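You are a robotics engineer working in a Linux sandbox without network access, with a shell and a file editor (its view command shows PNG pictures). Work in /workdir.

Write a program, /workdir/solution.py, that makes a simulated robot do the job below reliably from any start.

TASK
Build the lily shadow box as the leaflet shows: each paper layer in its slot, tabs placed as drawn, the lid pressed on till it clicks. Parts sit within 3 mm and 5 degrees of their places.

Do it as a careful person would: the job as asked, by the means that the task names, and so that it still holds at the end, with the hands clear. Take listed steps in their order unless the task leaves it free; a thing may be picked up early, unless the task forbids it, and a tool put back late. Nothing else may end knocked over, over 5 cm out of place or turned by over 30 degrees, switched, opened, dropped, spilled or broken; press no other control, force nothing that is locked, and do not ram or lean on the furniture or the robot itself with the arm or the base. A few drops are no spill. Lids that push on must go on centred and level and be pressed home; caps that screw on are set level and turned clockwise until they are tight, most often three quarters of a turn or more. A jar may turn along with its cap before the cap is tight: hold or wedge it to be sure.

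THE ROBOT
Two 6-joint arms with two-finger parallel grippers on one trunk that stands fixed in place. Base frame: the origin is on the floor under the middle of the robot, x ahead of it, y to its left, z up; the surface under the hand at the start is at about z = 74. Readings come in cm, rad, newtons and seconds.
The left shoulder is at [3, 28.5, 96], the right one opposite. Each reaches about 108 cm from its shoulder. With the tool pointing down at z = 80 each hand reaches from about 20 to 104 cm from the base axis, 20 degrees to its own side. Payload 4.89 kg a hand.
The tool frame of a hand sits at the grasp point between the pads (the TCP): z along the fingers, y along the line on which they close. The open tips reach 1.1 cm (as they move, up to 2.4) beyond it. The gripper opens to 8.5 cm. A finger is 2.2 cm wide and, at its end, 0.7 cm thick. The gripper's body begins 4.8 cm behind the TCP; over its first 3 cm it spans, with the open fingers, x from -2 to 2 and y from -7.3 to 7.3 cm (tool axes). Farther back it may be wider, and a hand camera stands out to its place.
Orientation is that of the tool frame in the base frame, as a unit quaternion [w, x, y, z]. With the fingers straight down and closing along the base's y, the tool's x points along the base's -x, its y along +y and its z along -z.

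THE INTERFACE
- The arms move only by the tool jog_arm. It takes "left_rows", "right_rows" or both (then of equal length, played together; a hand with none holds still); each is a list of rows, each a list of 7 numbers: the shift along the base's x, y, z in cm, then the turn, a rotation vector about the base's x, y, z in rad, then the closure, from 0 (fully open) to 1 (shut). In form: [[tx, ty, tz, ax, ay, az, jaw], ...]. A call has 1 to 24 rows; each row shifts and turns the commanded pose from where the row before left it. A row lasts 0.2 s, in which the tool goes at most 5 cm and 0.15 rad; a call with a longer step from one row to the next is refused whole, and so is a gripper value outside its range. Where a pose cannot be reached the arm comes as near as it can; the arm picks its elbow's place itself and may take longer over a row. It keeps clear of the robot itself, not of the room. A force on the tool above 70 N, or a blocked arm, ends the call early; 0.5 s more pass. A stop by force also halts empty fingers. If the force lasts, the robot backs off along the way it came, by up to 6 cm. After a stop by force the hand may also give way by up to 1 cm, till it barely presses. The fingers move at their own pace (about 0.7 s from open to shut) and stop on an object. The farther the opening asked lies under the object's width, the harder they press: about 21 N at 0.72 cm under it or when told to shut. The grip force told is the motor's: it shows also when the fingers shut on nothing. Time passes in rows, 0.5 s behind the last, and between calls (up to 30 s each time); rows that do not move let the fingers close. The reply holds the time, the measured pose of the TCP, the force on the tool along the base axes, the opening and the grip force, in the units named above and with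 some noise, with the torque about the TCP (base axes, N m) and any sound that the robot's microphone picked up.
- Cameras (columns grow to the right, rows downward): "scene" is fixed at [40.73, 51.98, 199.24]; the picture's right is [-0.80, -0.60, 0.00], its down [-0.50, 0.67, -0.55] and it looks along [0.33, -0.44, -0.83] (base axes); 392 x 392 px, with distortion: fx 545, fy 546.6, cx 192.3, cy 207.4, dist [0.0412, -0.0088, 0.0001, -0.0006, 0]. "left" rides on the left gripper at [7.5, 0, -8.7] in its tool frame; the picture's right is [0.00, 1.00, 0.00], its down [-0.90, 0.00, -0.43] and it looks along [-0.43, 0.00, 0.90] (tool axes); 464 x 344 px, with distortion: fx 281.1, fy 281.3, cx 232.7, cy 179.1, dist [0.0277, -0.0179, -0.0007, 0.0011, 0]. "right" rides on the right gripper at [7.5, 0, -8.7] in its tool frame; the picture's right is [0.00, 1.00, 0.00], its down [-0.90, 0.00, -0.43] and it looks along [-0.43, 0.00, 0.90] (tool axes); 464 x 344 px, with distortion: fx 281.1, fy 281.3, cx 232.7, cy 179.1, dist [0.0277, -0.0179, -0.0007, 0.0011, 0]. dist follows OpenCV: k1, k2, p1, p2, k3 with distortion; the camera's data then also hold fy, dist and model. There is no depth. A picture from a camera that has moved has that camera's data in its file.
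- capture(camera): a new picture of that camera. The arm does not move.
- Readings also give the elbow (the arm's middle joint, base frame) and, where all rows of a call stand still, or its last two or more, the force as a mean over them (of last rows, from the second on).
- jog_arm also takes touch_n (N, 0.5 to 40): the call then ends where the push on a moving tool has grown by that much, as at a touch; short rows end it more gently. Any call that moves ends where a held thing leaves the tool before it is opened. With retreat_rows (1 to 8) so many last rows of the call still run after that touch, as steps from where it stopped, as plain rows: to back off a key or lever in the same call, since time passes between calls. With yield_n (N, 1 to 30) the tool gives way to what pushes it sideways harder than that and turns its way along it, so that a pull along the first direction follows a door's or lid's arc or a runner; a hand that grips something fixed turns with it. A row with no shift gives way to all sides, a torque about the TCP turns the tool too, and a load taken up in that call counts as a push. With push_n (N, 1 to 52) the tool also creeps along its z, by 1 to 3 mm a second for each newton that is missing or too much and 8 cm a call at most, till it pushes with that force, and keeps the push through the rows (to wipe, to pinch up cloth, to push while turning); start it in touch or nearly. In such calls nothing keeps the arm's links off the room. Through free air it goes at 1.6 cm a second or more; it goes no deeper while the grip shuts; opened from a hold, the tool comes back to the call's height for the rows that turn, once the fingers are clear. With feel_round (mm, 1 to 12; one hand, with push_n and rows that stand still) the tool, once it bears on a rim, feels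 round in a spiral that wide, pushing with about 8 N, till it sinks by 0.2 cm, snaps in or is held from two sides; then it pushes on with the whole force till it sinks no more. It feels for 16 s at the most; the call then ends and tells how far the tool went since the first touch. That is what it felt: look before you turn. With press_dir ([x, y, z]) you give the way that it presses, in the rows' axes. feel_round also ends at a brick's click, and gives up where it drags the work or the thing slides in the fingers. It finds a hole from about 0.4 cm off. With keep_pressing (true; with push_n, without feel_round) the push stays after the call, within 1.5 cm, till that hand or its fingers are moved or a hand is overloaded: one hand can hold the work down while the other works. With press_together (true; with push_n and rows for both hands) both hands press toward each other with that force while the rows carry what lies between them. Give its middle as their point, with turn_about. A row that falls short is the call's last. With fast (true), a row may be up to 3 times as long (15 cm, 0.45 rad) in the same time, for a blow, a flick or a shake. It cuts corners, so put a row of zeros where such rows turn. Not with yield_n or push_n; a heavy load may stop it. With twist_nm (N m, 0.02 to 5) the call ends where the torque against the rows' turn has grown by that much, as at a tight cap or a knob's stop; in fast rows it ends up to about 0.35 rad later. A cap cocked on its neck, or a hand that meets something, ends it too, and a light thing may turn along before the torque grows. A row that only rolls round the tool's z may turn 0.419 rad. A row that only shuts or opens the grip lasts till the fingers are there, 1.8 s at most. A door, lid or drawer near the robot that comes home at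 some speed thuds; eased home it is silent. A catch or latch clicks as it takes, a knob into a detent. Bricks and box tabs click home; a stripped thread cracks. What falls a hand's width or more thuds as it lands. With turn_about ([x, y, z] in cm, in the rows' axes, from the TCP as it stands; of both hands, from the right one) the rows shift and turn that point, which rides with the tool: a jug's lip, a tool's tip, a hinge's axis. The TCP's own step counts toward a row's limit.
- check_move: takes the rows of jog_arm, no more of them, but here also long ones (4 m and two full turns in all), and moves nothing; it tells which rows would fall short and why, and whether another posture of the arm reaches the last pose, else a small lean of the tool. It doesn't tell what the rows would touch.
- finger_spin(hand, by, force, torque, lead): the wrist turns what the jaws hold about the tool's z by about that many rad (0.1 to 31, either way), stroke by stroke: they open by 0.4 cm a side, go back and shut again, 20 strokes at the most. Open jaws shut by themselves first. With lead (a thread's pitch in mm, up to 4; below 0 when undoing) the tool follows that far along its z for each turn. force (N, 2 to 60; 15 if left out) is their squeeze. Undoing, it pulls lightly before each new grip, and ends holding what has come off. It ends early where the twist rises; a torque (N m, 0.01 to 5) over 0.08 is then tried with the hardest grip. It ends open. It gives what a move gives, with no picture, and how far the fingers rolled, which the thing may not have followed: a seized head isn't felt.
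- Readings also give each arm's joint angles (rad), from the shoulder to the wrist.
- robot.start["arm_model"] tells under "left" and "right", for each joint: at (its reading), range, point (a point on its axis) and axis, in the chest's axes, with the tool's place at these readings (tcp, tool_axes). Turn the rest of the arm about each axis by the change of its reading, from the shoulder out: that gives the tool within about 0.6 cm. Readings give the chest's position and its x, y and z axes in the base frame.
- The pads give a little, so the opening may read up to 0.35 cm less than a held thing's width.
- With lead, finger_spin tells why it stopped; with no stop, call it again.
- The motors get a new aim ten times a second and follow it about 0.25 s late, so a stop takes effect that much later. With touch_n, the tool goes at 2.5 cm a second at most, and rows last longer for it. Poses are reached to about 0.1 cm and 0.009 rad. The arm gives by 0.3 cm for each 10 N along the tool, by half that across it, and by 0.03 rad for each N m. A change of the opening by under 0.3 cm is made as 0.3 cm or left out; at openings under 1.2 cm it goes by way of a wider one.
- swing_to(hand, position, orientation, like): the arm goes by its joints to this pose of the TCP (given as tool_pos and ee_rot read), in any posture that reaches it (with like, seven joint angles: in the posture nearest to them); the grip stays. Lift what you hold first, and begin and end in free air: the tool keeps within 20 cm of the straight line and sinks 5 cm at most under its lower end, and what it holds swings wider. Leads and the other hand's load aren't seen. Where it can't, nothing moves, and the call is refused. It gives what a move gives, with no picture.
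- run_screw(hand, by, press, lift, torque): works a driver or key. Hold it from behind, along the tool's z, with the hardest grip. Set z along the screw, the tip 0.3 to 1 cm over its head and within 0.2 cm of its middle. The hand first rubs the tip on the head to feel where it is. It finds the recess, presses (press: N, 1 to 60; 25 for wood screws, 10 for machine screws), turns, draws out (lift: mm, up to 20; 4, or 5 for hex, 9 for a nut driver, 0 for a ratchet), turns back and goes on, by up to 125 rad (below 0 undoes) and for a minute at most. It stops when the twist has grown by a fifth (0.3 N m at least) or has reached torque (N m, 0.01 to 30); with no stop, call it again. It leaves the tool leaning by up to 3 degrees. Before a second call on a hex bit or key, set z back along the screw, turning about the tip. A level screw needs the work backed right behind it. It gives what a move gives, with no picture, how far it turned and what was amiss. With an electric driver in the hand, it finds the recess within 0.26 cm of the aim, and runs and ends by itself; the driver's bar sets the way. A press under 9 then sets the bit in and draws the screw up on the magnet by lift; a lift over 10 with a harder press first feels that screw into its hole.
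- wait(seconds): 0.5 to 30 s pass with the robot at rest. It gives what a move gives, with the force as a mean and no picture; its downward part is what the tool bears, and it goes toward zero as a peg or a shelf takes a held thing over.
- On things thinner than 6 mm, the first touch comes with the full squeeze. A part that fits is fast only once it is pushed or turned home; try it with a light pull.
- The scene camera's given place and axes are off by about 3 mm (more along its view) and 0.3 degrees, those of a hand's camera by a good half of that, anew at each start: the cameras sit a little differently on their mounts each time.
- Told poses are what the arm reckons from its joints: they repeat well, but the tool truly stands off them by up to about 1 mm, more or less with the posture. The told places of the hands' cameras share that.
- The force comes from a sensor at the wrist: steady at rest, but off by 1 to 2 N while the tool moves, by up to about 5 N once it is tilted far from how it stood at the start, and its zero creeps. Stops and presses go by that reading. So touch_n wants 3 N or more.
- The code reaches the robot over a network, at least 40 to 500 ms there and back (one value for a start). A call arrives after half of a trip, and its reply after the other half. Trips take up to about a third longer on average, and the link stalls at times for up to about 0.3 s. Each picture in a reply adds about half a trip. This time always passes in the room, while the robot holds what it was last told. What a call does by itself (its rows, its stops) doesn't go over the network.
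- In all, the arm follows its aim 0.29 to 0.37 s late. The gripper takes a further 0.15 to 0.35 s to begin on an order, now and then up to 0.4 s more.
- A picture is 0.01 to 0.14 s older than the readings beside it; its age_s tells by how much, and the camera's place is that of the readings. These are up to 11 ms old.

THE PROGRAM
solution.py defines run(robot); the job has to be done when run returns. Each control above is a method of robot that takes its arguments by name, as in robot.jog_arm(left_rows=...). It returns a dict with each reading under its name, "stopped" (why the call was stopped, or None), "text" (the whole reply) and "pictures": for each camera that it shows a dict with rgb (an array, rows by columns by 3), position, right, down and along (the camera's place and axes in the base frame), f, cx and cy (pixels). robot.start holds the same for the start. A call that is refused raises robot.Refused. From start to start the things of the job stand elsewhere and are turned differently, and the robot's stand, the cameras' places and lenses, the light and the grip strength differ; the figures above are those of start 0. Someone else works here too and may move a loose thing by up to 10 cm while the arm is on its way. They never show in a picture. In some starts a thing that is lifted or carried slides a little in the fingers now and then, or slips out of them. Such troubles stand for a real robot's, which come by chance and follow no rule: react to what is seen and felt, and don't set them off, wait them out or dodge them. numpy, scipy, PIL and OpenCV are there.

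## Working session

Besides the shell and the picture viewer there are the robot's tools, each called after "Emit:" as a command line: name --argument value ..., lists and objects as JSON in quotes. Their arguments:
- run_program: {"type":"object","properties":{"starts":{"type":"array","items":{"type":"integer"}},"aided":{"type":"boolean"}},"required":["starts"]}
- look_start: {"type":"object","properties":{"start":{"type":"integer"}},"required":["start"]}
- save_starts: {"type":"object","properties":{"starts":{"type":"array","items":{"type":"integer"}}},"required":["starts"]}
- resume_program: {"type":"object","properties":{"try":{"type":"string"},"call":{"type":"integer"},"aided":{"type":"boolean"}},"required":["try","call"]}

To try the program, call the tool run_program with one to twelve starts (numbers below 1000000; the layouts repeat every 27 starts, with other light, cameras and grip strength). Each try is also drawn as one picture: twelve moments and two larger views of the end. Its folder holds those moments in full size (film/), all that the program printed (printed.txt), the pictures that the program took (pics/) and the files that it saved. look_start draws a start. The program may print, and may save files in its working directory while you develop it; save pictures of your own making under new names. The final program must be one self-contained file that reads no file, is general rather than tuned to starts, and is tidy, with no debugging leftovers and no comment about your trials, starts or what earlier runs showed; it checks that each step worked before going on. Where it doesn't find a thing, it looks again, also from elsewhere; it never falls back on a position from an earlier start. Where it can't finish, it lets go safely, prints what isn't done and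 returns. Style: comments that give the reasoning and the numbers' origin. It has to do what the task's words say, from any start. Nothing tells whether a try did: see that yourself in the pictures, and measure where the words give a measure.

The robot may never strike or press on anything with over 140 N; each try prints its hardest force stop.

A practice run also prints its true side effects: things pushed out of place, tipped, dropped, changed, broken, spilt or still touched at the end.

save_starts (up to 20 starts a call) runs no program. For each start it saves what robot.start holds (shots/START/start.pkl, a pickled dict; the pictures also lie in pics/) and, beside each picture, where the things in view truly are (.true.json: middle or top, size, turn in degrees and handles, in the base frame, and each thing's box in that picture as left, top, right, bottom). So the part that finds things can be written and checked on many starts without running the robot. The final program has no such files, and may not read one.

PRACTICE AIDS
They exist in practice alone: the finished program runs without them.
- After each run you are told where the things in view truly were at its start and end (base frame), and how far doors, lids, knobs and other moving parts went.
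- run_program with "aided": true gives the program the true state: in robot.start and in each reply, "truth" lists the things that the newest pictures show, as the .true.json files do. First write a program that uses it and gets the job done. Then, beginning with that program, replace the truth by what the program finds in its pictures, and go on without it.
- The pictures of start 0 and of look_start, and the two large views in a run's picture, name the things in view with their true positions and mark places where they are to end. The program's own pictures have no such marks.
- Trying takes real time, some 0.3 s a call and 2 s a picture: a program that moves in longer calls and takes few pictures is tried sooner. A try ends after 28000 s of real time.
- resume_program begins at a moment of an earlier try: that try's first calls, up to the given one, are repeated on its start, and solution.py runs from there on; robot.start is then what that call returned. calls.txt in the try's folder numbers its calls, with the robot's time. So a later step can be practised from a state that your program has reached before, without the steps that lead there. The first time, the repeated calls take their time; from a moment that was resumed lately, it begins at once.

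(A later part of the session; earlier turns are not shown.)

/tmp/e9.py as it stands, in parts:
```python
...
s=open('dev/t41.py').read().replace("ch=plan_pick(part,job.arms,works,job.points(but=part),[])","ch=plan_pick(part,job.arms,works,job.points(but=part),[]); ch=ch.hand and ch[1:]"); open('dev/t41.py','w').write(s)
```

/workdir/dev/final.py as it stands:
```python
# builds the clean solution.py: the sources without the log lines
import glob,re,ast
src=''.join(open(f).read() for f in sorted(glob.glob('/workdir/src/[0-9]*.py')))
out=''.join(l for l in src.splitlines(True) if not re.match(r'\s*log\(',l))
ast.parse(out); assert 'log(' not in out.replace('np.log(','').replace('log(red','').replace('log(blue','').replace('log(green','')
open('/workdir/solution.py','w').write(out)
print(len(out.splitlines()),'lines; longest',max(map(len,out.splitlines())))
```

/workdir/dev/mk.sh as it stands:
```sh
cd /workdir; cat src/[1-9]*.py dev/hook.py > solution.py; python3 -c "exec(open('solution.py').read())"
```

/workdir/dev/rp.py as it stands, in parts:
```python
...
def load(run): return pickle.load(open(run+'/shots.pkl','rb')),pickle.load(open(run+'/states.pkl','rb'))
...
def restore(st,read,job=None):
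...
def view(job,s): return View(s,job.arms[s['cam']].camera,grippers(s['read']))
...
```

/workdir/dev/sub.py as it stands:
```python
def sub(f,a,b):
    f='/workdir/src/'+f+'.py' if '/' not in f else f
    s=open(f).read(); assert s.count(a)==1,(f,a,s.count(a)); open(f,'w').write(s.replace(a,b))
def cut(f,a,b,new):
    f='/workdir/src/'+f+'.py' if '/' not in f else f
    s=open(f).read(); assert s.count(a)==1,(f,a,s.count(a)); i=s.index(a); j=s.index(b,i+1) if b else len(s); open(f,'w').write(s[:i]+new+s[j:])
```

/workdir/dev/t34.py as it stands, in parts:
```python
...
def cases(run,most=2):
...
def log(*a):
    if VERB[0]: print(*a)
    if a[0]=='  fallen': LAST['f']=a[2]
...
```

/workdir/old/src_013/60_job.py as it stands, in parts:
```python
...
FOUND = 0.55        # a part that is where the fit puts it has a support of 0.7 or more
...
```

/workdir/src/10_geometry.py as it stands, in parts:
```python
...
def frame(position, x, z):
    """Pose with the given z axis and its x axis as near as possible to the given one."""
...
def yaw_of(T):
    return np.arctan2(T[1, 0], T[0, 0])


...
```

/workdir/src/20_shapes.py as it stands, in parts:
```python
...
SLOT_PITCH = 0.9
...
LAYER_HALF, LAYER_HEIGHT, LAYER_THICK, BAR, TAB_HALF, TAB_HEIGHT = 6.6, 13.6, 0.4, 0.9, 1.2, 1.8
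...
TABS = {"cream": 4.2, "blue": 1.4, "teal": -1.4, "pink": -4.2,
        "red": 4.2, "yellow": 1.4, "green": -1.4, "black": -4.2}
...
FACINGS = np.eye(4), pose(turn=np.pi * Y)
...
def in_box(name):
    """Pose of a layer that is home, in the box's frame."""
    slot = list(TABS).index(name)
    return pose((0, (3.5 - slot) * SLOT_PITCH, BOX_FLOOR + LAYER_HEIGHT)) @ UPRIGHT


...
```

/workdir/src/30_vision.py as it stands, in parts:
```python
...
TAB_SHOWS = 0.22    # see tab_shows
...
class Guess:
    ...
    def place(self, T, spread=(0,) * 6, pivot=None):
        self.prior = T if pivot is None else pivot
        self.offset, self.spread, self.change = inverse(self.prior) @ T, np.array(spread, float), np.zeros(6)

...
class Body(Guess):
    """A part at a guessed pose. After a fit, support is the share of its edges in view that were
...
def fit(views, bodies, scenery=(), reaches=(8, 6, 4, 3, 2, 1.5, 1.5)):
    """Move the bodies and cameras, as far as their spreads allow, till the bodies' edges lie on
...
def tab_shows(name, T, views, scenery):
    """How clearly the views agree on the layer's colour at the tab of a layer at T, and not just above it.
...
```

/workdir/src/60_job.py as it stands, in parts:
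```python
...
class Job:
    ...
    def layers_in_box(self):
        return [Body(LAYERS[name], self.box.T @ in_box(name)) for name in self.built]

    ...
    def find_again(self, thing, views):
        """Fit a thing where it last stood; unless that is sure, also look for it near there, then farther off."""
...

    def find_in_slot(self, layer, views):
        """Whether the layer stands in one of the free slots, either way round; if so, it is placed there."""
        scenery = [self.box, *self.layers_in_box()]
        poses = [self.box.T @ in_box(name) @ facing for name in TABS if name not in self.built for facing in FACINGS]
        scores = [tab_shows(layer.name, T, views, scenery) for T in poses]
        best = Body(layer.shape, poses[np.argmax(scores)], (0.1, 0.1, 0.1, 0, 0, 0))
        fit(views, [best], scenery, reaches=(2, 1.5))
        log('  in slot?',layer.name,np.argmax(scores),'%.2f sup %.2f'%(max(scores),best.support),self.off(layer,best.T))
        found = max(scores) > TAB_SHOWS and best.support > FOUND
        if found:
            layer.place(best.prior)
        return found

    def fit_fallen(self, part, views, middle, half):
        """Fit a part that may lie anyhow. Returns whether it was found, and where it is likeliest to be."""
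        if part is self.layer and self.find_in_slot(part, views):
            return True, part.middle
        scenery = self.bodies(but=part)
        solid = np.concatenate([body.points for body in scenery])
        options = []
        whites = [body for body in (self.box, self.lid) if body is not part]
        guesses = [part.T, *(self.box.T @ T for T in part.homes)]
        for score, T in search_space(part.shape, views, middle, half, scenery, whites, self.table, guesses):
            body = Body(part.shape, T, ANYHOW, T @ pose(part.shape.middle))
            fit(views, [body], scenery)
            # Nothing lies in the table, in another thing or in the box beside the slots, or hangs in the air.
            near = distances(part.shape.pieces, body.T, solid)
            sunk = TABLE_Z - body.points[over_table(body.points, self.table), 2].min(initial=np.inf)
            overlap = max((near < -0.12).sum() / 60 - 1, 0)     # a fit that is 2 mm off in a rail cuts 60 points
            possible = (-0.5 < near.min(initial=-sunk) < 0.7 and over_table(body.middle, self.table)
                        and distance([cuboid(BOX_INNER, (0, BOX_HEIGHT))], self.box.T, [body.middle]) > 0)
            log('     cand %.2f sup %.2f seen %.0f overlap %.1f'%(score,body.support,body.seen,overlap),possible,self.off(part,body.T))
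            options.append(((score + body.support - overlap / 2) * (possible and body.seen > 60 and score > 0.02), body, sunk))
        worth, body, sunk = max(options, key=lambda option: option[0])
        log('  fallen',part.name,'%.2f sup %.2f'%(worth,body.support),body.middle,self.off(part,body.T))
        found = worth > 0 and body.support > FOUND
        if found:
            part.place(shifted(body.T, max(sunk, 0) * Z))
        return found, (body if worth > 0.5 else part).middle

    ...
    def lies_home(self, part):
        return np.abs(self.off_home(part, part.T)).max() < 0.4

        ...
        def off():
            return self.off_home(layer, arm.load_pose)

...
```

View /workdir/view/a.png

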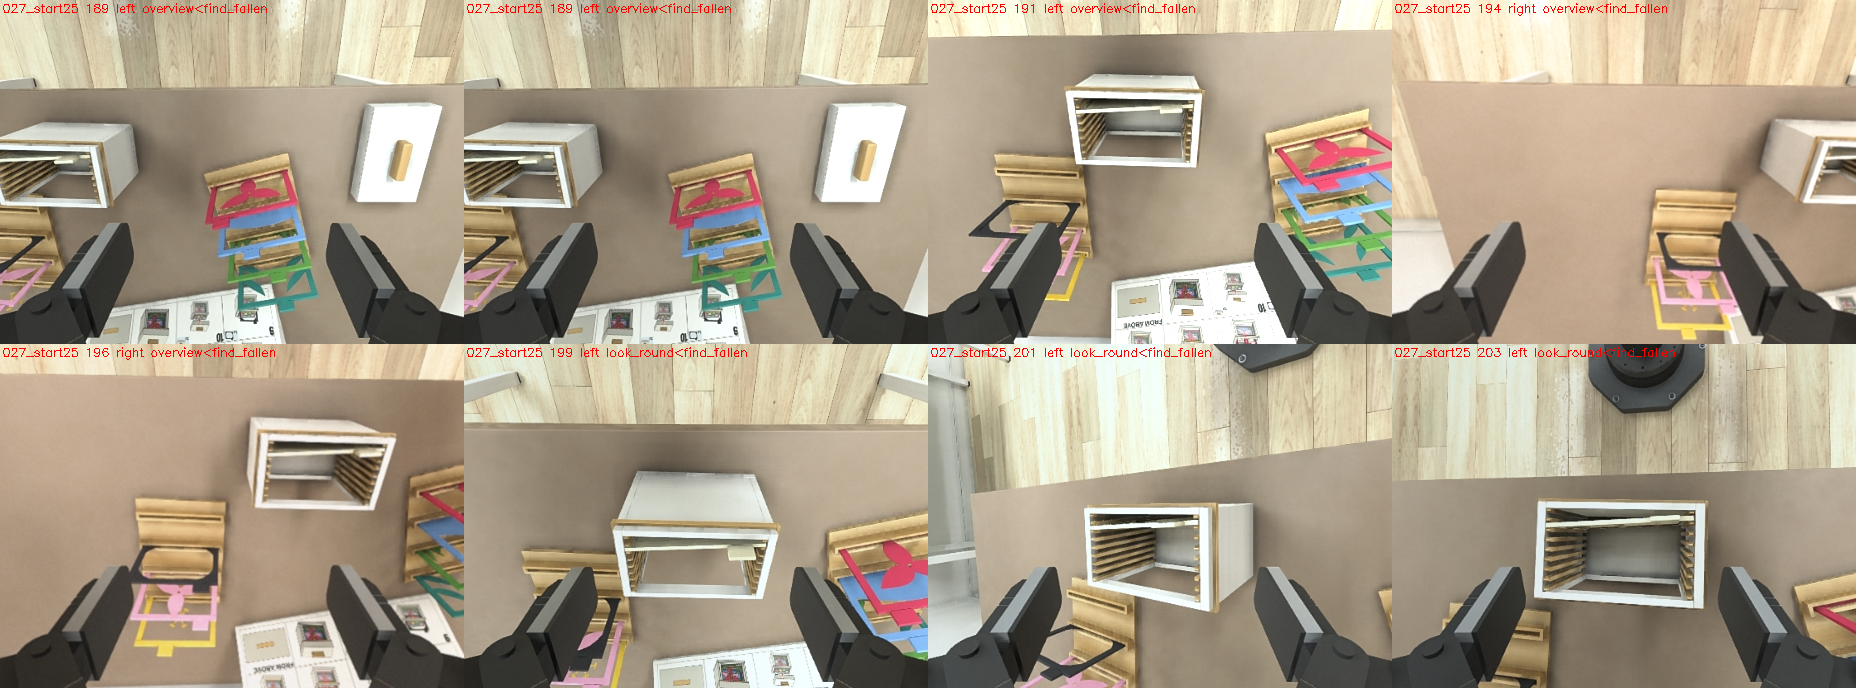

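```bash
cd /workdir; cat > /tmp/e.py <<'EOF'
exec(open('/workdir/dev/sub.py').read())
cut('60_job','    def find_in_slot(self, layer, views):','    def fit_fallen(self, part, views, middle, half):','''    def find_in_slot(self, layer, views):
        """Whether the layer stands in the free slots, either way round, straight or with its sides in
        different ones; if so, it is placed there."""
        scenery = [self.box, *self.layers_in_box()]
        free = [in_box(name)[:3, 3] for name in TABS if name not in self.built]
        poses = [self.box.T @ frame((a + b) / 2, 2 * LAYER_HALF * X + b - a, np.cross(2 * LAYER_HALF * X + b - a, Z)) @ facing
                 for a, b in itertools.product(free, repeat=2) if np.linalg.norm(b - a) < 3.5 * SLOT_PITCH for facing in FACINGS]
        bodies = [Body(layer.shape, T, (0.1, 0.1, 0.1, 0, 0, 0)) for T in poses
                  if tab_shows(layer.name, T, views, scenery) > TAB_SHOWS]
        for body in bodies:
            fit(views, [body], scenery, reaches=(2, 1.5))
            log('  in slot?',layer.name,'%.2f sup %.2f'%(tab_shows(layer.name, body.prior, views, scenery),body.support),self.off(layer,body.T),'yaw %.0f'%np.degrees(yaw_of(body.T)))
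        found = [body for body in bodies if body.support > FOUND]
        if found:
            layer.place(max(found, key=lambda body: body.support).prior)
        return bool(found)

''')
EOF
cat dev/sub.py; python /tmp/e.py; grep -n "def fit_fallen" src/60_job.py; cat dev/t34.py; python -c "
import pickle
S=pickle.load(open('/workdir/runs/027_start25/states.pkl','rb'))
print([(s['call'],s.get('what') or s.get('tag')) for s in S]); print(S[0].keys())"
```

```text
def sub(f,a,b):
    f='/workdir/src/'+f+'.py' if '/' not in f else f
    s=open(f).read(); assert s.count(a)==1,(f,a,s.count(a)); open(f,'w').write(s.replace(a,b))
def cut(f,a,b,new):
    f='/workdir/src/'+f+'.py' if '/' not in f else f
    s=open(f).read(); assert s.count(a)==1,(f,a,s.count(a)); i=s.index(a); j=s.index(b,i+1) if b else len(s); open(f,'w').write(s[:i]+new+s[j:])
167:    def fit_fallen(self, part, views, middle, half):
# offline finder test on recorded find_fallen calls
exec(open('/workdir/dev/rp.py').read())
if os.environ.get('PATCH'): exec(open(os.environ['PATCH']).read())
def cases(run,most=2):
    S,ST=load(run); seen={}
    for i,(n,st) in enumerate(ST):
        if n!='find_fallen': continue
        k=st['shots']
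        if len(S)<k+8: continue
        name=st['layer'][0].split()[0] if st['layer'] else 'lid'
        t=next((truth(s,name) for s in S[k:k+8][::-1] if truth(s,name)),None)
        if not t: continue
        key=(name,*np.round(np.array(t['centre'])/2)); seen[key]=seen.get(key,0)+1
        if seen[key]>most: continue
        nx=ST[i+1][1] if i+1<len(ST) else st
        yield name,st,nx,S[k:k+8],t
def evaluate(run):
    out=[]
    for name,st,nx,shots,t in cases(run,1):
        st=dict(st); st['layer']=st['layer'] and (name,st['layer'][1])
        job=restore(st,shots[0]['read']); part=job.layer if name!='lid' else job.lid
        V=[view(job,s) for s in shots]
        for thing in (job.box,*job.racks): job.find_again(thing,V[:4])
        T0=part.T; row='%s %3d %-6s tilt %3d'%(run[5:],st['call'],name,t['tilt'])
        for n in (4,8):
            part.place(shifted(T0,(TABLE_Z+0.8-apply(T0,part.shape.points)[:,2].min())*Z)); t0=time.time(); LAST.clear()
            ok=job.fit_fallen(part,V[:n],part.middle[:2],(26,26))[0]
            e=np.linalg.norm(part.middle-t['centre']); tilt=np.degrees(np.arccos(np.clip(part.T[2,2 if name=='lid' else 1],-1,1)))
            good=ok and e<0.55 and abs(tilt-t['tilt'])<5
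            row+=' | %-5s e %.1f tilt %3d %s %.1fs'%('ok' if good else 'WRONG' if ok else 'miss',e,tilt,LAST.get('f',''),time.time()-t0)
        print(row,flush=True)
LAST={}
def log(*a):
    if VERB[0]: print(*a)
    if a[0]=='  fallen': LAST['f']=a[2]
if sys.argv[0].endswith('t34.py'):
    for run in sys.argv[1:]: evaluate(run)Traceback (most recent call last):
  File "<string>", line 4, in <module>
    print([(s['call'],s.get('what') or s.get('tag')) for s in S]); print(S[0].keys())
            ~^^^^^^^^
TypeError: tuple indices must be integers or slices, not str
```

```bash
cd /workdir; export OMP_NUM_THREADS=1; python -c "
import pickle
S=pickle.load(open('/workdir/runs/027_start25/states.pkl','rb'))
print([(n,s['call']) for n,s in S])"; grep -H "in slot?" runs/02[0-7]_*/log.txt | awk '{ if ($6>0.22 && $8>0.5) print }' | head -20
```

```text
[('pick_up', 11), ('build_in', 63), ('find_fallen', 82), ('pick_up', 102), ('find_fallen', 144), ('pick_up', 166), ('find_fallen', 185)]
runs/020_start13/log.txt: 95   in slot? cream 14 0.03 sup 0.60 ERR [12.   22.06  7.75] tilt 0/90
runs/020_start16/log.txt: 99   in slot? cream 9 0.19 sup 0.34 ERR [ 2.69 -0.35 -7.99] tilt 0/40
runs/021_start19/log.txt:561   in slot? black 0 0.87 sup 0.60 ERR [ 0.06 -0.12  0.  ] tilt 0/0
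runs/021_start19/log.txt:569   in slot? black 0 0.85 sup 0.69 ERR [ 0.07 -0.1  -0.07] tilt 0/0
runs/021_start20/log.txt:1271   in slot? black 0 0.27 sup 0.77 ERR [-0.11  0.03 -0.08] tilt 0/0
runs/021_start20/log.txt:1279   in slot? black 0 0.76 sup 0.78 ERR [-0.04 -0.02 -0.08] tilt 0/0
runs/021_start21/log.txt:109   in slot? cream 0 0.43 sup 0.93 ERR [ 0.01 -0.06 -0.02] tilt 0/0
runs/021_start21/log.txt:117   in slot? cream 0 0.40 sup 0.88 ERR [ 0.02 -0.05  0.04] tilt 0/0
runs/021_start21/log.txt:595   in slot? black 0 0.91 sup 0.89 ERR [ 0.04 -0.05 -0.02] tilt 0/0
runs/021_start21/log.txt:603   in slot? black 0 0.88 sup 0.78 ERR [ 0.05 -0.12  0.01] tilt 0/0
runs/021_start22/log.txt: 91   in slot? cream 15 0.03 sup 0.57 ERR [-2.13 20.82 -0.21] tilt 0/2
runs/021_start22/log.txt: 99   in slot? cream 1 0.03 sup 0.36 ERR [-8.53 20.67  0.07] tilt 0/2
runs/021_start26/log.txt:474   in slot? green 0 0.80 sup 0.73 ERR [-0.03 -0.07 -0.01] tilt 0/0
runs/021_start26/log.txt:482   in slot? green 0 0.77 sup 0.77 ERR [-0.01 -0.07 -0.03] tilt 0/0
runs/022_start11/log.txt: 93   in slot? cream 5 0.01 sup 0.36 ERR [ 7.29 36.01  5.32] tilt 0/112
runs/022_start18/log.txt: 94   in slot? cream 15 0.12 sup 0.55 ERR [ 1.18 16.71  5.61] tilt 0/83
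runs/022_start3/log.txt:451   in slot? cream 0 0.67 sup 0.77 ERR [-0.02 -0.    0.01] tilt 0/0
runs/022_start3/log.txt:459   in slot? cream 0 0.73 sup 0.78 ERR [-0.08 -0.04  0.11] tilt 0/0
runs/022_start6/log.txt: 77   in slot? cream 14 0.02 sup 0.57 ERR [-5.66 16.32  5.3 ] tilt 0/110
runs/022_start6/log.txt: 85   in slot? cream 2 0.01 sup 0.32 ERR [-11.07  16.28   5.49] tilt 0/110
```

```bash
cd /workdir; export OMP_NUM_THREADS=1; cat > dev/t62.py <<'EOF'
exec(open('/workdir/dev/t34.py').read())
def log(*x):
    l=' '.join(map(str,x))
    if 'in slot' in l: print(l[:130])
for run in sys.argv[1:]:
    for name,st,nx,shots,t in cases('runs/'+run,1):
        if name=='lid' or t['tilt']>3 or abs(t['centre'][2]-81.8)>0.5 or np.linalg.norm(st['box'][:2,3]-t['centre'][:2])>5: continue
        st=dict(st); st['layer']=st['layer'] and (name,st['layer'][1])
        job=restore(st,shots[0]['read']); part=job.layer
        V=[view(job,s) for s in shots]
        for thing in (job.box,*job.racks): job.find_again(thing,V[:4])
        print(run,st['call'],name,t['centre'],t['yaw'])
        for n in (4,8):
            t0=time.time(); ok=job.find_in_slot(part,V[:n]); print(n,ok,part.middle,'%.0f'%np.degrees(yaw_of(part.T)),job.lies_home(part),'%.1fs'%(time.time()-t0))
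EOF
python dev/t62.py 027_start25 021_start19 021_start20 021_start21 021_start26 022_start3
```

```text
027_start25 185 cream [70.0, 3.9, 81.8] 93.0
  in slot? cream 0.21 sup 0.34 [70.34  3.88 81.81] yaw -99
  in slot? cream 0.25 sup 0.37 [70.75  3.83 81.76] yaw -103
  in slot? cream 0.44 sup 0.90 [69.9   3.9  81.83] yaw 92
  in slot? cream 0.61 sup 0.46 [70.25  3.86 81.74] yaw 96
  in slot? cream 0.28 sup 0.42 [70.74  3.9  81.74] yaw 100
4 True [69.9   3.89 81.77] 92 False 0.4s
  in slot? cream 0.38 sup 0.80 [69.95  3.87 81.78] yaw 92
  in slot? cream 0.54 sup 0.44 [70.3   3.88 81.69] yaw 96
  in slot? cream 0.19 sup 0.42 [70.81  3.95 81.67] yaw 100
8 True [69.9   3.89 81.77] 92 False 0.9s
021_start19 549 black [70.2, 0.2, 81.8] -90.0
  in slot? black 0.86 sup 0.58 [70.26  0.07 81.81] yaw -90
4 True [70.23  0.13 81.8 ] -90 True 0.0s
  in slot? black 0.82 sup 0.69 [70.27  0.11 81.73] yaw -90
8 True [70.23  0.13 81.8 ] -90 True 0.3s
021_start20 1259 black [75.3, -0.1, 81.8] 90.0
  in slot? black 0.40 sup 0.78 [75.19 -0.07 81.72] yaw 90
4 True [75.28 -0.07 81.79] 90 True 0.0s
  in slot? black 0.79 sup 0.77 [75.26 -0.12 81.72] yaw 90
8 True [75.28 -0.07 81.79] 90 True 0.3s
021_start21 97 cream [70.1, 2.0, 81.8] 89.0
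  in slot? cream 0.47 sup 0.93 [70.11  1.94 81.78] yaw 89
  in slot? cream 0.31 sup 0.44 [70.54  1.87 81.77] yaw 93
4 True [70.16  1.9  81.79] 89 True 0.3s
  in slot? cream 0.46 sup 0.88 [70.11  1.95 81.85] yaw 89
  in slot? cream 0.59 sup 0.42 [70.54  1.9  81.78] yaw 93
8 True [70.16  1.9  81.79] 89 True 0.9s
021_start21 583 black [76.4, 1.9, 81.8] 89.0
  in slot? black 0.92 sup 0.89 [76.44  1.85 81.78] yaw 89
4 True [76.46  1.82 81.81] 89 True 0.0s
  in slot? black 0.87 sup 0.78 [76.45  1.78 81.81] yaw 89
8 True [76.46  1.82 81.81] 89 True 0.3s
021_start26 462 green [74.6, 4.0, 81.8] 90.0
  in slot? green 0.82 sup 0.74 [74.57  3.93 81.79] yaw 90
  in slot? green 0.62 sup 0.48 [75.02  3.97 81.78] yaw 86
  in slot? green 0.24 sup 0.53 [74.99  4.02 81.73] yaw 94
4 True [74.56  3.93 81.76] 90 True 0.1s
  in slot? green 0.76 sup 0.76 [74.59  3.93 81.8 ] yaw 90
  in slot? green 0.54 sup 0.50 [74.99  3.98 81.83] yaw 86
8 True [74.56  3.93 81.76] 90 True 0.4s
022_start3 439 cream [75.8, -0.1, 81.8] -89.0
  in slot? cream 0.66 sup 0.78 [75.78 -0.1  81.82] yaw -89
  in slot? cream 0.27 sup 0.34 [74.44 -0.07 81.8 ] yaw 79
  in slot? cream 0.65 sup 0.52 [75.37 -0.17 81.92] yaw -85
  in slot? cream 0.44 sup 0.51 [75.35 -0.12 81.84] yaw 95
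  in slot? cream 0.28 sup 0.44 [74.9  -0.08 81.78] yaw 91
  in slot? cream 0.10 sup 0.35 [74.42 -0.12 81.82] yaw 87
  in slot? cream 0.50 sup 0.41 [74.87 -0.12 81.9 ] yaw -81
  in slot? cream 0.10 sup 0.38 [74.43 -0.15 81.83] yaw -85
4 True [75.75 -0.12 81.81] -89 True 0.4s
  in slot? cream 0.73 sup 0.78 [75.72 -0.14 81.91] yaw -89
  in slot? cream 0.24 sup 0.35 [74.83 -0.16 82.01] yaw 83
  in slot? cream 0.71 sup 0.47 [75.26 -0.13 82.09] yaw -85
  in slot? cream 0.60 sup 0.41 [74.8  -0.15 81.96] yaw -81
  in slot? cream 0.30 sup 0.39 [74.32 -0.15 81.91] yaw -78
8 True [75.75 -0.12 81.81] -89 True 1.0s
```

```bash
cd /workdir; python dev/resume.py 027_start25 185; tail -5 solution.py | cut -c1-200; cat dev/drop.py
```

```text
                job.insert_layer(job.fetch(job.layer,RIM_RISE+2))
                if job.is_home(job.layer): raise Trouble('practice ends, home')
            job.let_go(); job.find_fallen(job.layer)
    else: job.close_lid()
Job.build=_resume
# ---- practice harness: lets go of the load at a random point of a carry ----
_jog=Arm.jog
DROP=dict(left=None,load=None,rng=None,count=0)
P_LAYER,P_LID,FAR=0.55,0.5,50
def jog(self,rows,**o):
    D=DROP
    if D['rng'] is None: D['rng']=np.random.default_rng(int(abs(SPY.start['left_tool_pos'][0]*1e2+SPY.start['pictures']['left']['rgb'].sum()))+SEED)
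    if not (self.load or self.other.load): D['load']=None
    if self.load and not self.other.load:
        if D['load'] is not self.load:
            first=D.get('last') is not self.load; D['load']=D['last']=self.load
            p=(P_LID if self.load.name=='lid' else P_LAYER)*(1 if first else 0.2)
            D['left']=D['rng'].uniform(1.5,FAR if D['rng'].random()<0.35 or self.load.name=='lid' else 16) if D['rng'].random()<p else 1e9
        rows=np.array(rows,float); way=np.cumsum(np.linalg.norm(rows[:,:3],axis=1))
        if way[-1]>D['left'] and 'push_n' not in o:
            k=int(np.argmax(way>D['left']))+1; D['left']=1e9
            _jog(self,rows[:k],**o)
            self.closure=float(np.clip(1-(self.width+3)/8.5,0,1)); _jog(self,np.zeros((1,6))); self.closure=1.0
            load,self.load=self.load,None; _jog(self,np.zeros((1,6))); self.load=load
            log('TEST DROP',load.name,self.T[:3,3],'width',self.width)
            raise Lost
        D['left']-=way[-1]
    return _jog(self,rows,**o)
Arm.jog=jog
```

Emit:
resume_program --try "027_start25" --call 185 --aided true

```text
start 25: the program ran to its end; ended at 627 s after 64 calls; force stops 0; side effects: none; picture: runs/028_start25/film.png
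truly, at the start (base frame, cm): shadow box middle [89.5, 6.1, 80.4], turned 149.0 degrees; black paper layer middle [89.9, -15.1, 81.6], turned -93.0 degrees; green paper layer middle [89.1, 34.0, 81.6], turned -75.0 degrees; yellow paper layer middle [101.9, -15.7, 81.6], turned -93.0 degrees; red paper layer middle [77.9, 31.0, 81.6], turned -75.0 degrees; pink paper layer middle [95.9, -15.4, 81.6], turned -93.0 degrees; teal paper layer middle [94.9, 35.5, 81.6], turned -75.0 degrees; blue paper layer middle [83.7, 32.5, 81.6], turned -75.0 degrees; cream paper layer middle [83.9, -14.8, 81.6], turned -93.0 degrees; shadow box lid middle [73.3, 5.0, 76.9], turned 91.0 degrees
truly, at the end (base frame, cm): shadow box middle [72.2, 4.7, 80.4], turned 91.0 degrees; black paper layer middle [89.3, -15.1, 81.6], turned -93.0 degrees; green paper layer middle [89.1, 34.0, 81.6], turned -75.0 degrees; yellow paper layer middle [101.9, -15.7, 81.6], turned -93.0 degrees; red paper layer middle [77.9, 31.0, 81.6], turned -75.0 degrees; pink paper layer middle [95.9, -15.4, 81.6], turned -93.0 degrees; teal paper layer middle [94.9, 35.5, 81.6], turned -75.0 degrees; blue paper layer middle [83.7, 32.5, 81.6], turned -75.0 degrees; cream paper layer middle [69.1, 4.6, 81.8], turned 91.0 degrees; shadow box lid middle [73.4, 54.0, 76.9], turned -180.0 degrees
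Not done: practice ends, home. Not in place: cream layer, blue layer, teal layer, pink layer, red layer, yellow layer, green layer, black layer, lid.
```

```bash
cd /workdir; cat src/50_plan.py; python dev/final.py; python - <<'EOF'
import ast,re,collections
s=open('/workdir/solution.py').read(); t=ast.parse(s)
words=collections.Counter(re.findall(r'[A-Za-z_]\w*',s))
print('once:',[w for w in {n.id for n in ast.walk(t) if isinstance(n,ast.Name)}|{n.name for n in ast.walk(t) if isinstance(n,(ast.FunctionDef,ast.ClassDef))}|{n.attr for n in ast.walk(t) if isinstance(n,ast.Attribute) and isinstance(n.ctx,ast.Store)} if words[w]==1])
for f in ast.walk(t):
    if isinstance(f,ast.FunctionDef):
        st={n.id for n in ast.walk(f) if isinstance(n,ast.Name) and isinstance(n.ctx,ast.Store)}|{a.arg for a in f.args.args}
        ld={n.id for n in ast.walk(f) if isinstance(n,ast.Name) and isinstance(n.ctx,ast.Load)}
        u=st-ld-{'_','self'}
        if u: print(f.name,u)
print([(i+1,len(l)) for i,l in enumerate(s.splitlines()) if len(l)>120])
EOF
python -m pyflakes solution.py 2>&1 | head
```

```text
# ----------------------------------------------------------------------------------------------
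# Room on the table. A place is (x, y, yaw).
# ----------------------------------------------------------------------------------------------
def on_table(places):
    x, y, yaw = np.moveaxis(np.asarray(places, float), -1, 0)
    c, s, o = np.cos(yaw), np.sin(yaw), np.zeros_like(yaw)
    return np.moveaxis(np.array([[c, -s, o, x], [s, c, o, y], [o, o, o + 1, o + TABLE_Z], [o, o, o, o + 1]]),
                       (0, 1), (-2, -1))


def place_of(T):
    return np.array([T[0, 3], T[1, 3], yaw_of(T)])


def extent(half, yaw):
    """Half the length and width of a rectangle that is turned by yaw."""
    c, s = np.abs(np.cos(yaw)), np.abs(np.sin(yaw))
    return half[0] * c + half[1] * s, half[0] * s + half[1] * c


def apart(places, half, other, other_half):
    """Gap between rectangles, along the axis that parts them best; below 0 where they overlap."""
    dx, dy, turn = np.moveaxis(places - other, -1, 0)
    gaps = []
    for yaw, own, far in ((places[..., 2], half, other_half), (other[2], other_half, half)):
        offsets = dx * np.cos(yaw) + dy * np.sin(yaw), dy * np.cos(yaw) - dx * np.sin(yaw)
        gaps += [np.abs(d) - a - b for d, a, b in zip(offsets, own, extent(far, turn))]
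    return np.max(gaps, axis=0)


def room(places, half, obstacles, table):
    """Least gap of a footprint to the obstacles ([(place, half)]) and to the table's front and side edges."""
    (front, right, left), (hx, hy) = table, extent(half, places[..., 2])
    edges = [places[..., 0] - hx - front, places[..., 1] - hy - right, left - places[..., 1] - hy]
    return np.min(edges + [apart(places, half, *obstacle) for obstacle in obstacles], axis=0)


def leg(a, b, count):
    """Places from a (left out) to b."""
    return a[..., None, :] + (b - a)[..., None, :] * np.linspace(0, 1, count + 1)[1:, None]


def fine_path(*places):
    """Places through the given ones, no more than 0.8 cm and 0.05 rad apart."""
    legs = [leg(a, b, int(max(np.hypot(*(b - a)[:2]) / 0.8, abs(b - a)[2] / 0.05)) + 1)
            for a, b in zip(places, places[1:])]
    return np.concatenate([[places[0]], *legs])


def out_of_rack(name, T, slant):
    """The tool's way with the layer at T out of the rack, in the rack's frame. The reach shrinks with
    height, so past the rail the way may slant to the front, by half the gap between the layers at most."""
    grip = T @ tab_grips(name)[0].T
    return [grip, shifted(grip, (0, 0, 2.2)), shifted(grip, (0, -slant * RACK_PITCH / 2, LAYER_HEIGHT + 1.5))]


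def plan_slide(hands, grips, path, points):
    """The hand and grip that can follow the path farthest, and for how many of its places."""
    options = []
    for hand, grip in itertools.product(hands, grips):
        poses = on_table(path) @ grip.T
        spare, roll, _ = posture(hand, poses)
        able = (spare > 0.7) & (np.abs(np.unwrap(roll)) < ROLL_LIMIT)
        count = np.append(able, False).argmin()
        if count > 1 and spare_reach(hand, backed(poses[0], 6)) > 0 and grip.T[2, 0] > -0.01:   # camera on top
            options.append((-count, grip.drawback - min(spare[:count].min(), 4), hand, grip))
    for count, _, hand, grip in sorted(options, key=lambda option: option[:2]):
        poses, solids = on_table(path[:-count]) @ grip.T, reaching(grip)[2:]
        if min(arm_clearance(hand, solids, T, points) for T in [*poses[::4], poses[-1]]) > 0.6:
            return hand, grip, -count
    raise Trouble("no hand can get hold of the box or a rack")


def plan_drag(start, reach, obstacles, table):
    """The shortest straight way for a rack to a place where reach(places) is ample."""
    goals = start + all_of(np.arange(-20, 0.1, 1), np.arange(-10, 10.1, 1), (-0.2, 0, 0.2))
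    gaps = room(leg(start, goals, 8), RACK_HALF, obstacles, table)
    able = (reach(goals) > 2) & (gaps.min(axis=1) > min(1, room(start, RACK_HALF, obstacles, table) - 0.1))
    cost = np.linalg.norm((goals - start) * (1, 1, 30), axis=1) + 2 * np.maximum(2.5 - gaps, 0).mean(axis=1)
    if not able.any():
        raise Trouble("there is no room to pull the rack within reach")
    return fine_path(start, goals[able][cost[able].argmin()])


def plan_box(start, reach, obstacles, table):
    """A way for the box, if there is one, to a place where reach(places) is ample. That is as far from
    the table's edge as may be, and square to the robot: there the layers' tight fit across the box
    rests on joints that stand still while they go in."""
    skews = np.radians([-30, -15, 0, 15, 30])
    goals = all_of(table[0] + np.arange(7, 26), np.arange(-26, 27, 2), [*(skews - np.pi / 2), *(skews + np.pi / 2)])
    goals[:, 2] = start[2] + wrap(goals[:, 2] - start[2])
    spare, gaps = reach(goals), room(goals, BAND_HALF, obstacles, table)
    worth = (np.minimum(spare, 3) + np.minimum(gaps, 4) + 0.2 * goals[:, 0] - 5 * np.abs(np.cos(goals[:, 2]))
             - np.linalg.norm((goals - start) * (0.05, 0.05, 0.5), axis=1))
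    worth[(spare < 2) | (gaps < 1.5)] = -np.inf
    # The leaflet stands behind, so the box never swings farther back than it stood.
    back = max(start[0] + extent(BAND_HALF, start[2])[0] + 0.2, WORK_DEPTH)
    least = min(0.8, room(start, BAND_HALF, obstacles, table) - 0.1)
    for goal in goals[np.argsort(-worth)[:min(np.isfinite(worth).sum(), 40)]]:
        vias = all_of(np.linspace(start[0], goal[0], 5), (start[1] + goal[1]) / 2 + np.arange(-14, 15, 2),
                          np.linspace(start[2], goal[2], 5))
        paths = np.concatenate([leg(start, vias, 12), leg(vias, goal, 12)], axis=1)
        gaps = room(paths, BAND_HALF, obstacles, table)
        able = (gaps > least).all(axis=1) & (paths[..., 0] + extent(BAND_HALF, paths[..., 2])[0] < back).all(axis=1)
        length = sum(np.linalg.norm((vias - end) * (1, 1, 8), axis=1) for end in (start, goal))
        cost = 0.1 * length + (np.maximum(3 - gaps, 0) ** 2).mean(axis=1)
        if able.any():
            return fine_path(start, vias[able][cost[able].argmin()], goal)
    return None


def plan_set_down(hand, grip, start, half, standing, zones, table):
    """Places for a part that the hand holds, the best first: free ones, away from the zones and the
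    table's edges, and with nothing standing in the way there."""
    goals = all_of(table[0] + np.arange(6, 29, 2), np.arange(-54, 55, 2), np.radians(np.arange(0, 360, 30)))
    goals[:, 2] = start[2] + wrap(goals[:, 2] - start[2])
    gaps = room(goals, half, standing + zones, table)
    spare = spare_reach(hand, on_table(goals) @ shifted(grip, 3 * Z))
    blocked = room(leg(start, goals, 10), half, standing, (0, -99, 99)).min(axis=1) < 1.5
    cost = np.linalg.norm((goals - start) * (1, 1, 3), axis=1) + 20 * blocked
    cost += 10 * np.maximum(5 - gaps, 0) + 5 * np.maximum(4 - spare, 0) + 1e3 * ((gaps < 1.5) | (spare < 0.5))
    return goals[np.argsort(cost)[:400]]


2046 lines; longest 130
once: ['getattr', 'dict', '__str__', 'slice', 'print', 'str']
search {'score'}
[(226, 123), (248, 124), (359, 122), (535, 121), (537, 121), (538, 123), (582, 125), (689, 125), (1000, 123), (1022, 122), (1128, 124), (1214, 124), (1510, 126), (1511, 129), (1539, 127), (1579, 122), (1695, 130), (1788, 125), (1800, 125), (1847, 122), (1960, 122)]
python3.13: No module named pyflakes
```

```bash
cd /workdir; for f in src/*.py; do awk -v f=$f 'length($0)>120 && $0 !~ /^ *log\(/ {print f":"FNR": "$0}' $f; done; head -20 solution.py
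```

```text
src/20_shapes.py:151:     s.pieces = walls(LID_HALF, LID_WALL, (0, LID_HEIGHT)) + [cuboid(LID_HALF, (LID_HEIGHT - 0.4, LID_HEIGHT)), s.solids[1]]
src/20_shapes.py:173:     outside = np.min([np.max([x0 - abs(window[:, 0]), abs(window[:, 0]) - x1, y0 - window[:, 1], window[:, 1] - y1], axis=0)
src/30_vision.py:67:     return np.array(solids + [cuboid((2.0, 5.3 + width / 4), (-6.3, -4.8)), cuboid((2.0, 6.4 + width / 9), (-10.3, -6.3)),
src/30_vision.py:244:     looks = [(uv.astype(np.float32).reshape(size[0], -1, 2), inside) for uv, inside in (v.project(cells) for v in views)]
src/30_vision.py:246:         shows = np.array([sample(v.shows(colour, whites), uv).ravel() * inside for v, (uv, inside) in zip(views, looks)])
src/30_vision.py:247:         some = (shows.sum(axis=0) > 0.25 * np.sum([inside for _, inside in looks], axis=0)) & (cells[:, 2] > TABLE_Z - 0.5)
src/30_vision.py:291:                             Rotation.from_rotvec(rng.uniform(0, 7, (many, 1)) * Z).as_matrix() @ rng.choice(quarters, many)])
src/30_vision.py:398:         shares = [sample(v.feature(name), v.project(points)[0][None]).mean() for v in views if v.sees(points, scenery).all()]
src/45_grips.py:59:     grips = edge_grips(top, X, -Z, 1.9, 2 * width, 0, working=True) + edge_grips(top, X, -Z, 1.9, 2 * width, 2, (0.4, 0.8))
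src/45_grips.py:81:             for grip in edge_grips(np.array([x, in_rack(place)[1, 3], RAIL_TOP]), X, -Z, 1.15, 2 * RAIL_HALF[1], 0, [0.9])
src/45_grips.py:187:         for tilt, hand, sign in itertools.product((0, 0.35, 0.7), sorted(hands, key=lambda h: -SIDE[h] * spot[1]), (1, -1)):
src/45_grips.py:274:     places = np.concatenate([shifted(turns @ pose(-part.shape.middle), (x, 0, 101)) for x in table[0] + np.array([13, 20])])
src/60_job.py:155:         poses = [self.box.T @ frame((a + b) / 2, 2 * LAYER_HALF * X + b - a, np.cross(2 * LAYER_HALF * X + b - a, Z)) @ facing
src/60_job.py:156:                  for a, b in itertools.product(free, repeat=2) if np.linalg.norm(b - a) < 3.5 * SLOT_PITCH for facing in FACINGS]
src/60_job.py:186:             options.append(((score + body.support - overlap / 2) * (possible and body.seen > 60 and score > 0.02), body, sunk))
src/60_job.py:228:             part.place(arm.T @ pose(turn=swing * Y) @ inverse(arm.grip.T), IN_HAND if arm.grip.working else ANYHOW, arm.T)
src/60_job.py:355:             return grip.working and (rise is None or max(self.reach_over(hand, home @ grip.T, rise) for home in part.homes) > 0.3)
src/60_job.py:451:         over = {name: on_table(places) @ shifted(in_box(name), (RIM_RISE + 2.5) * Z) @ tab_grips(name)[0].T for name in TABS}
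src/60_job.py:463:                 path = plan_box(start, lambda places: self.box_reach(places, both), self.footprints(*self.racks), self.table)
src/60_job.py:510:             views += [arm.look(raised(arm.name, self.box.T @ frame((2 * sign, 0, 26), sign * X, -Z))) for sign in (1, -1)]
src/60_job.py:629:                 self.insert_layer(self.fetch(self.layer, RIM_RISE + 2) if self.layer else self.take_from_rack(rack, name))
import contextlib
import functools
import itertools
from collections import namedtuple

import cv2
import numpy as np
from scipy.ndimage import gaussian_filter
from scipy.optimize import linear_sum_assignment
from scipy.spatial.transform import Rotation

# ----------------------------------------------------------------------------------------------
# Poses are 4x4 matrices in cm; angles are in rad.
# ----------------------------------------------------------------------------------------------
X, Y, Z = np.eye(3)


def unit(v):
    return np.asarray(v, float) / np.linalg.norm(v)
```

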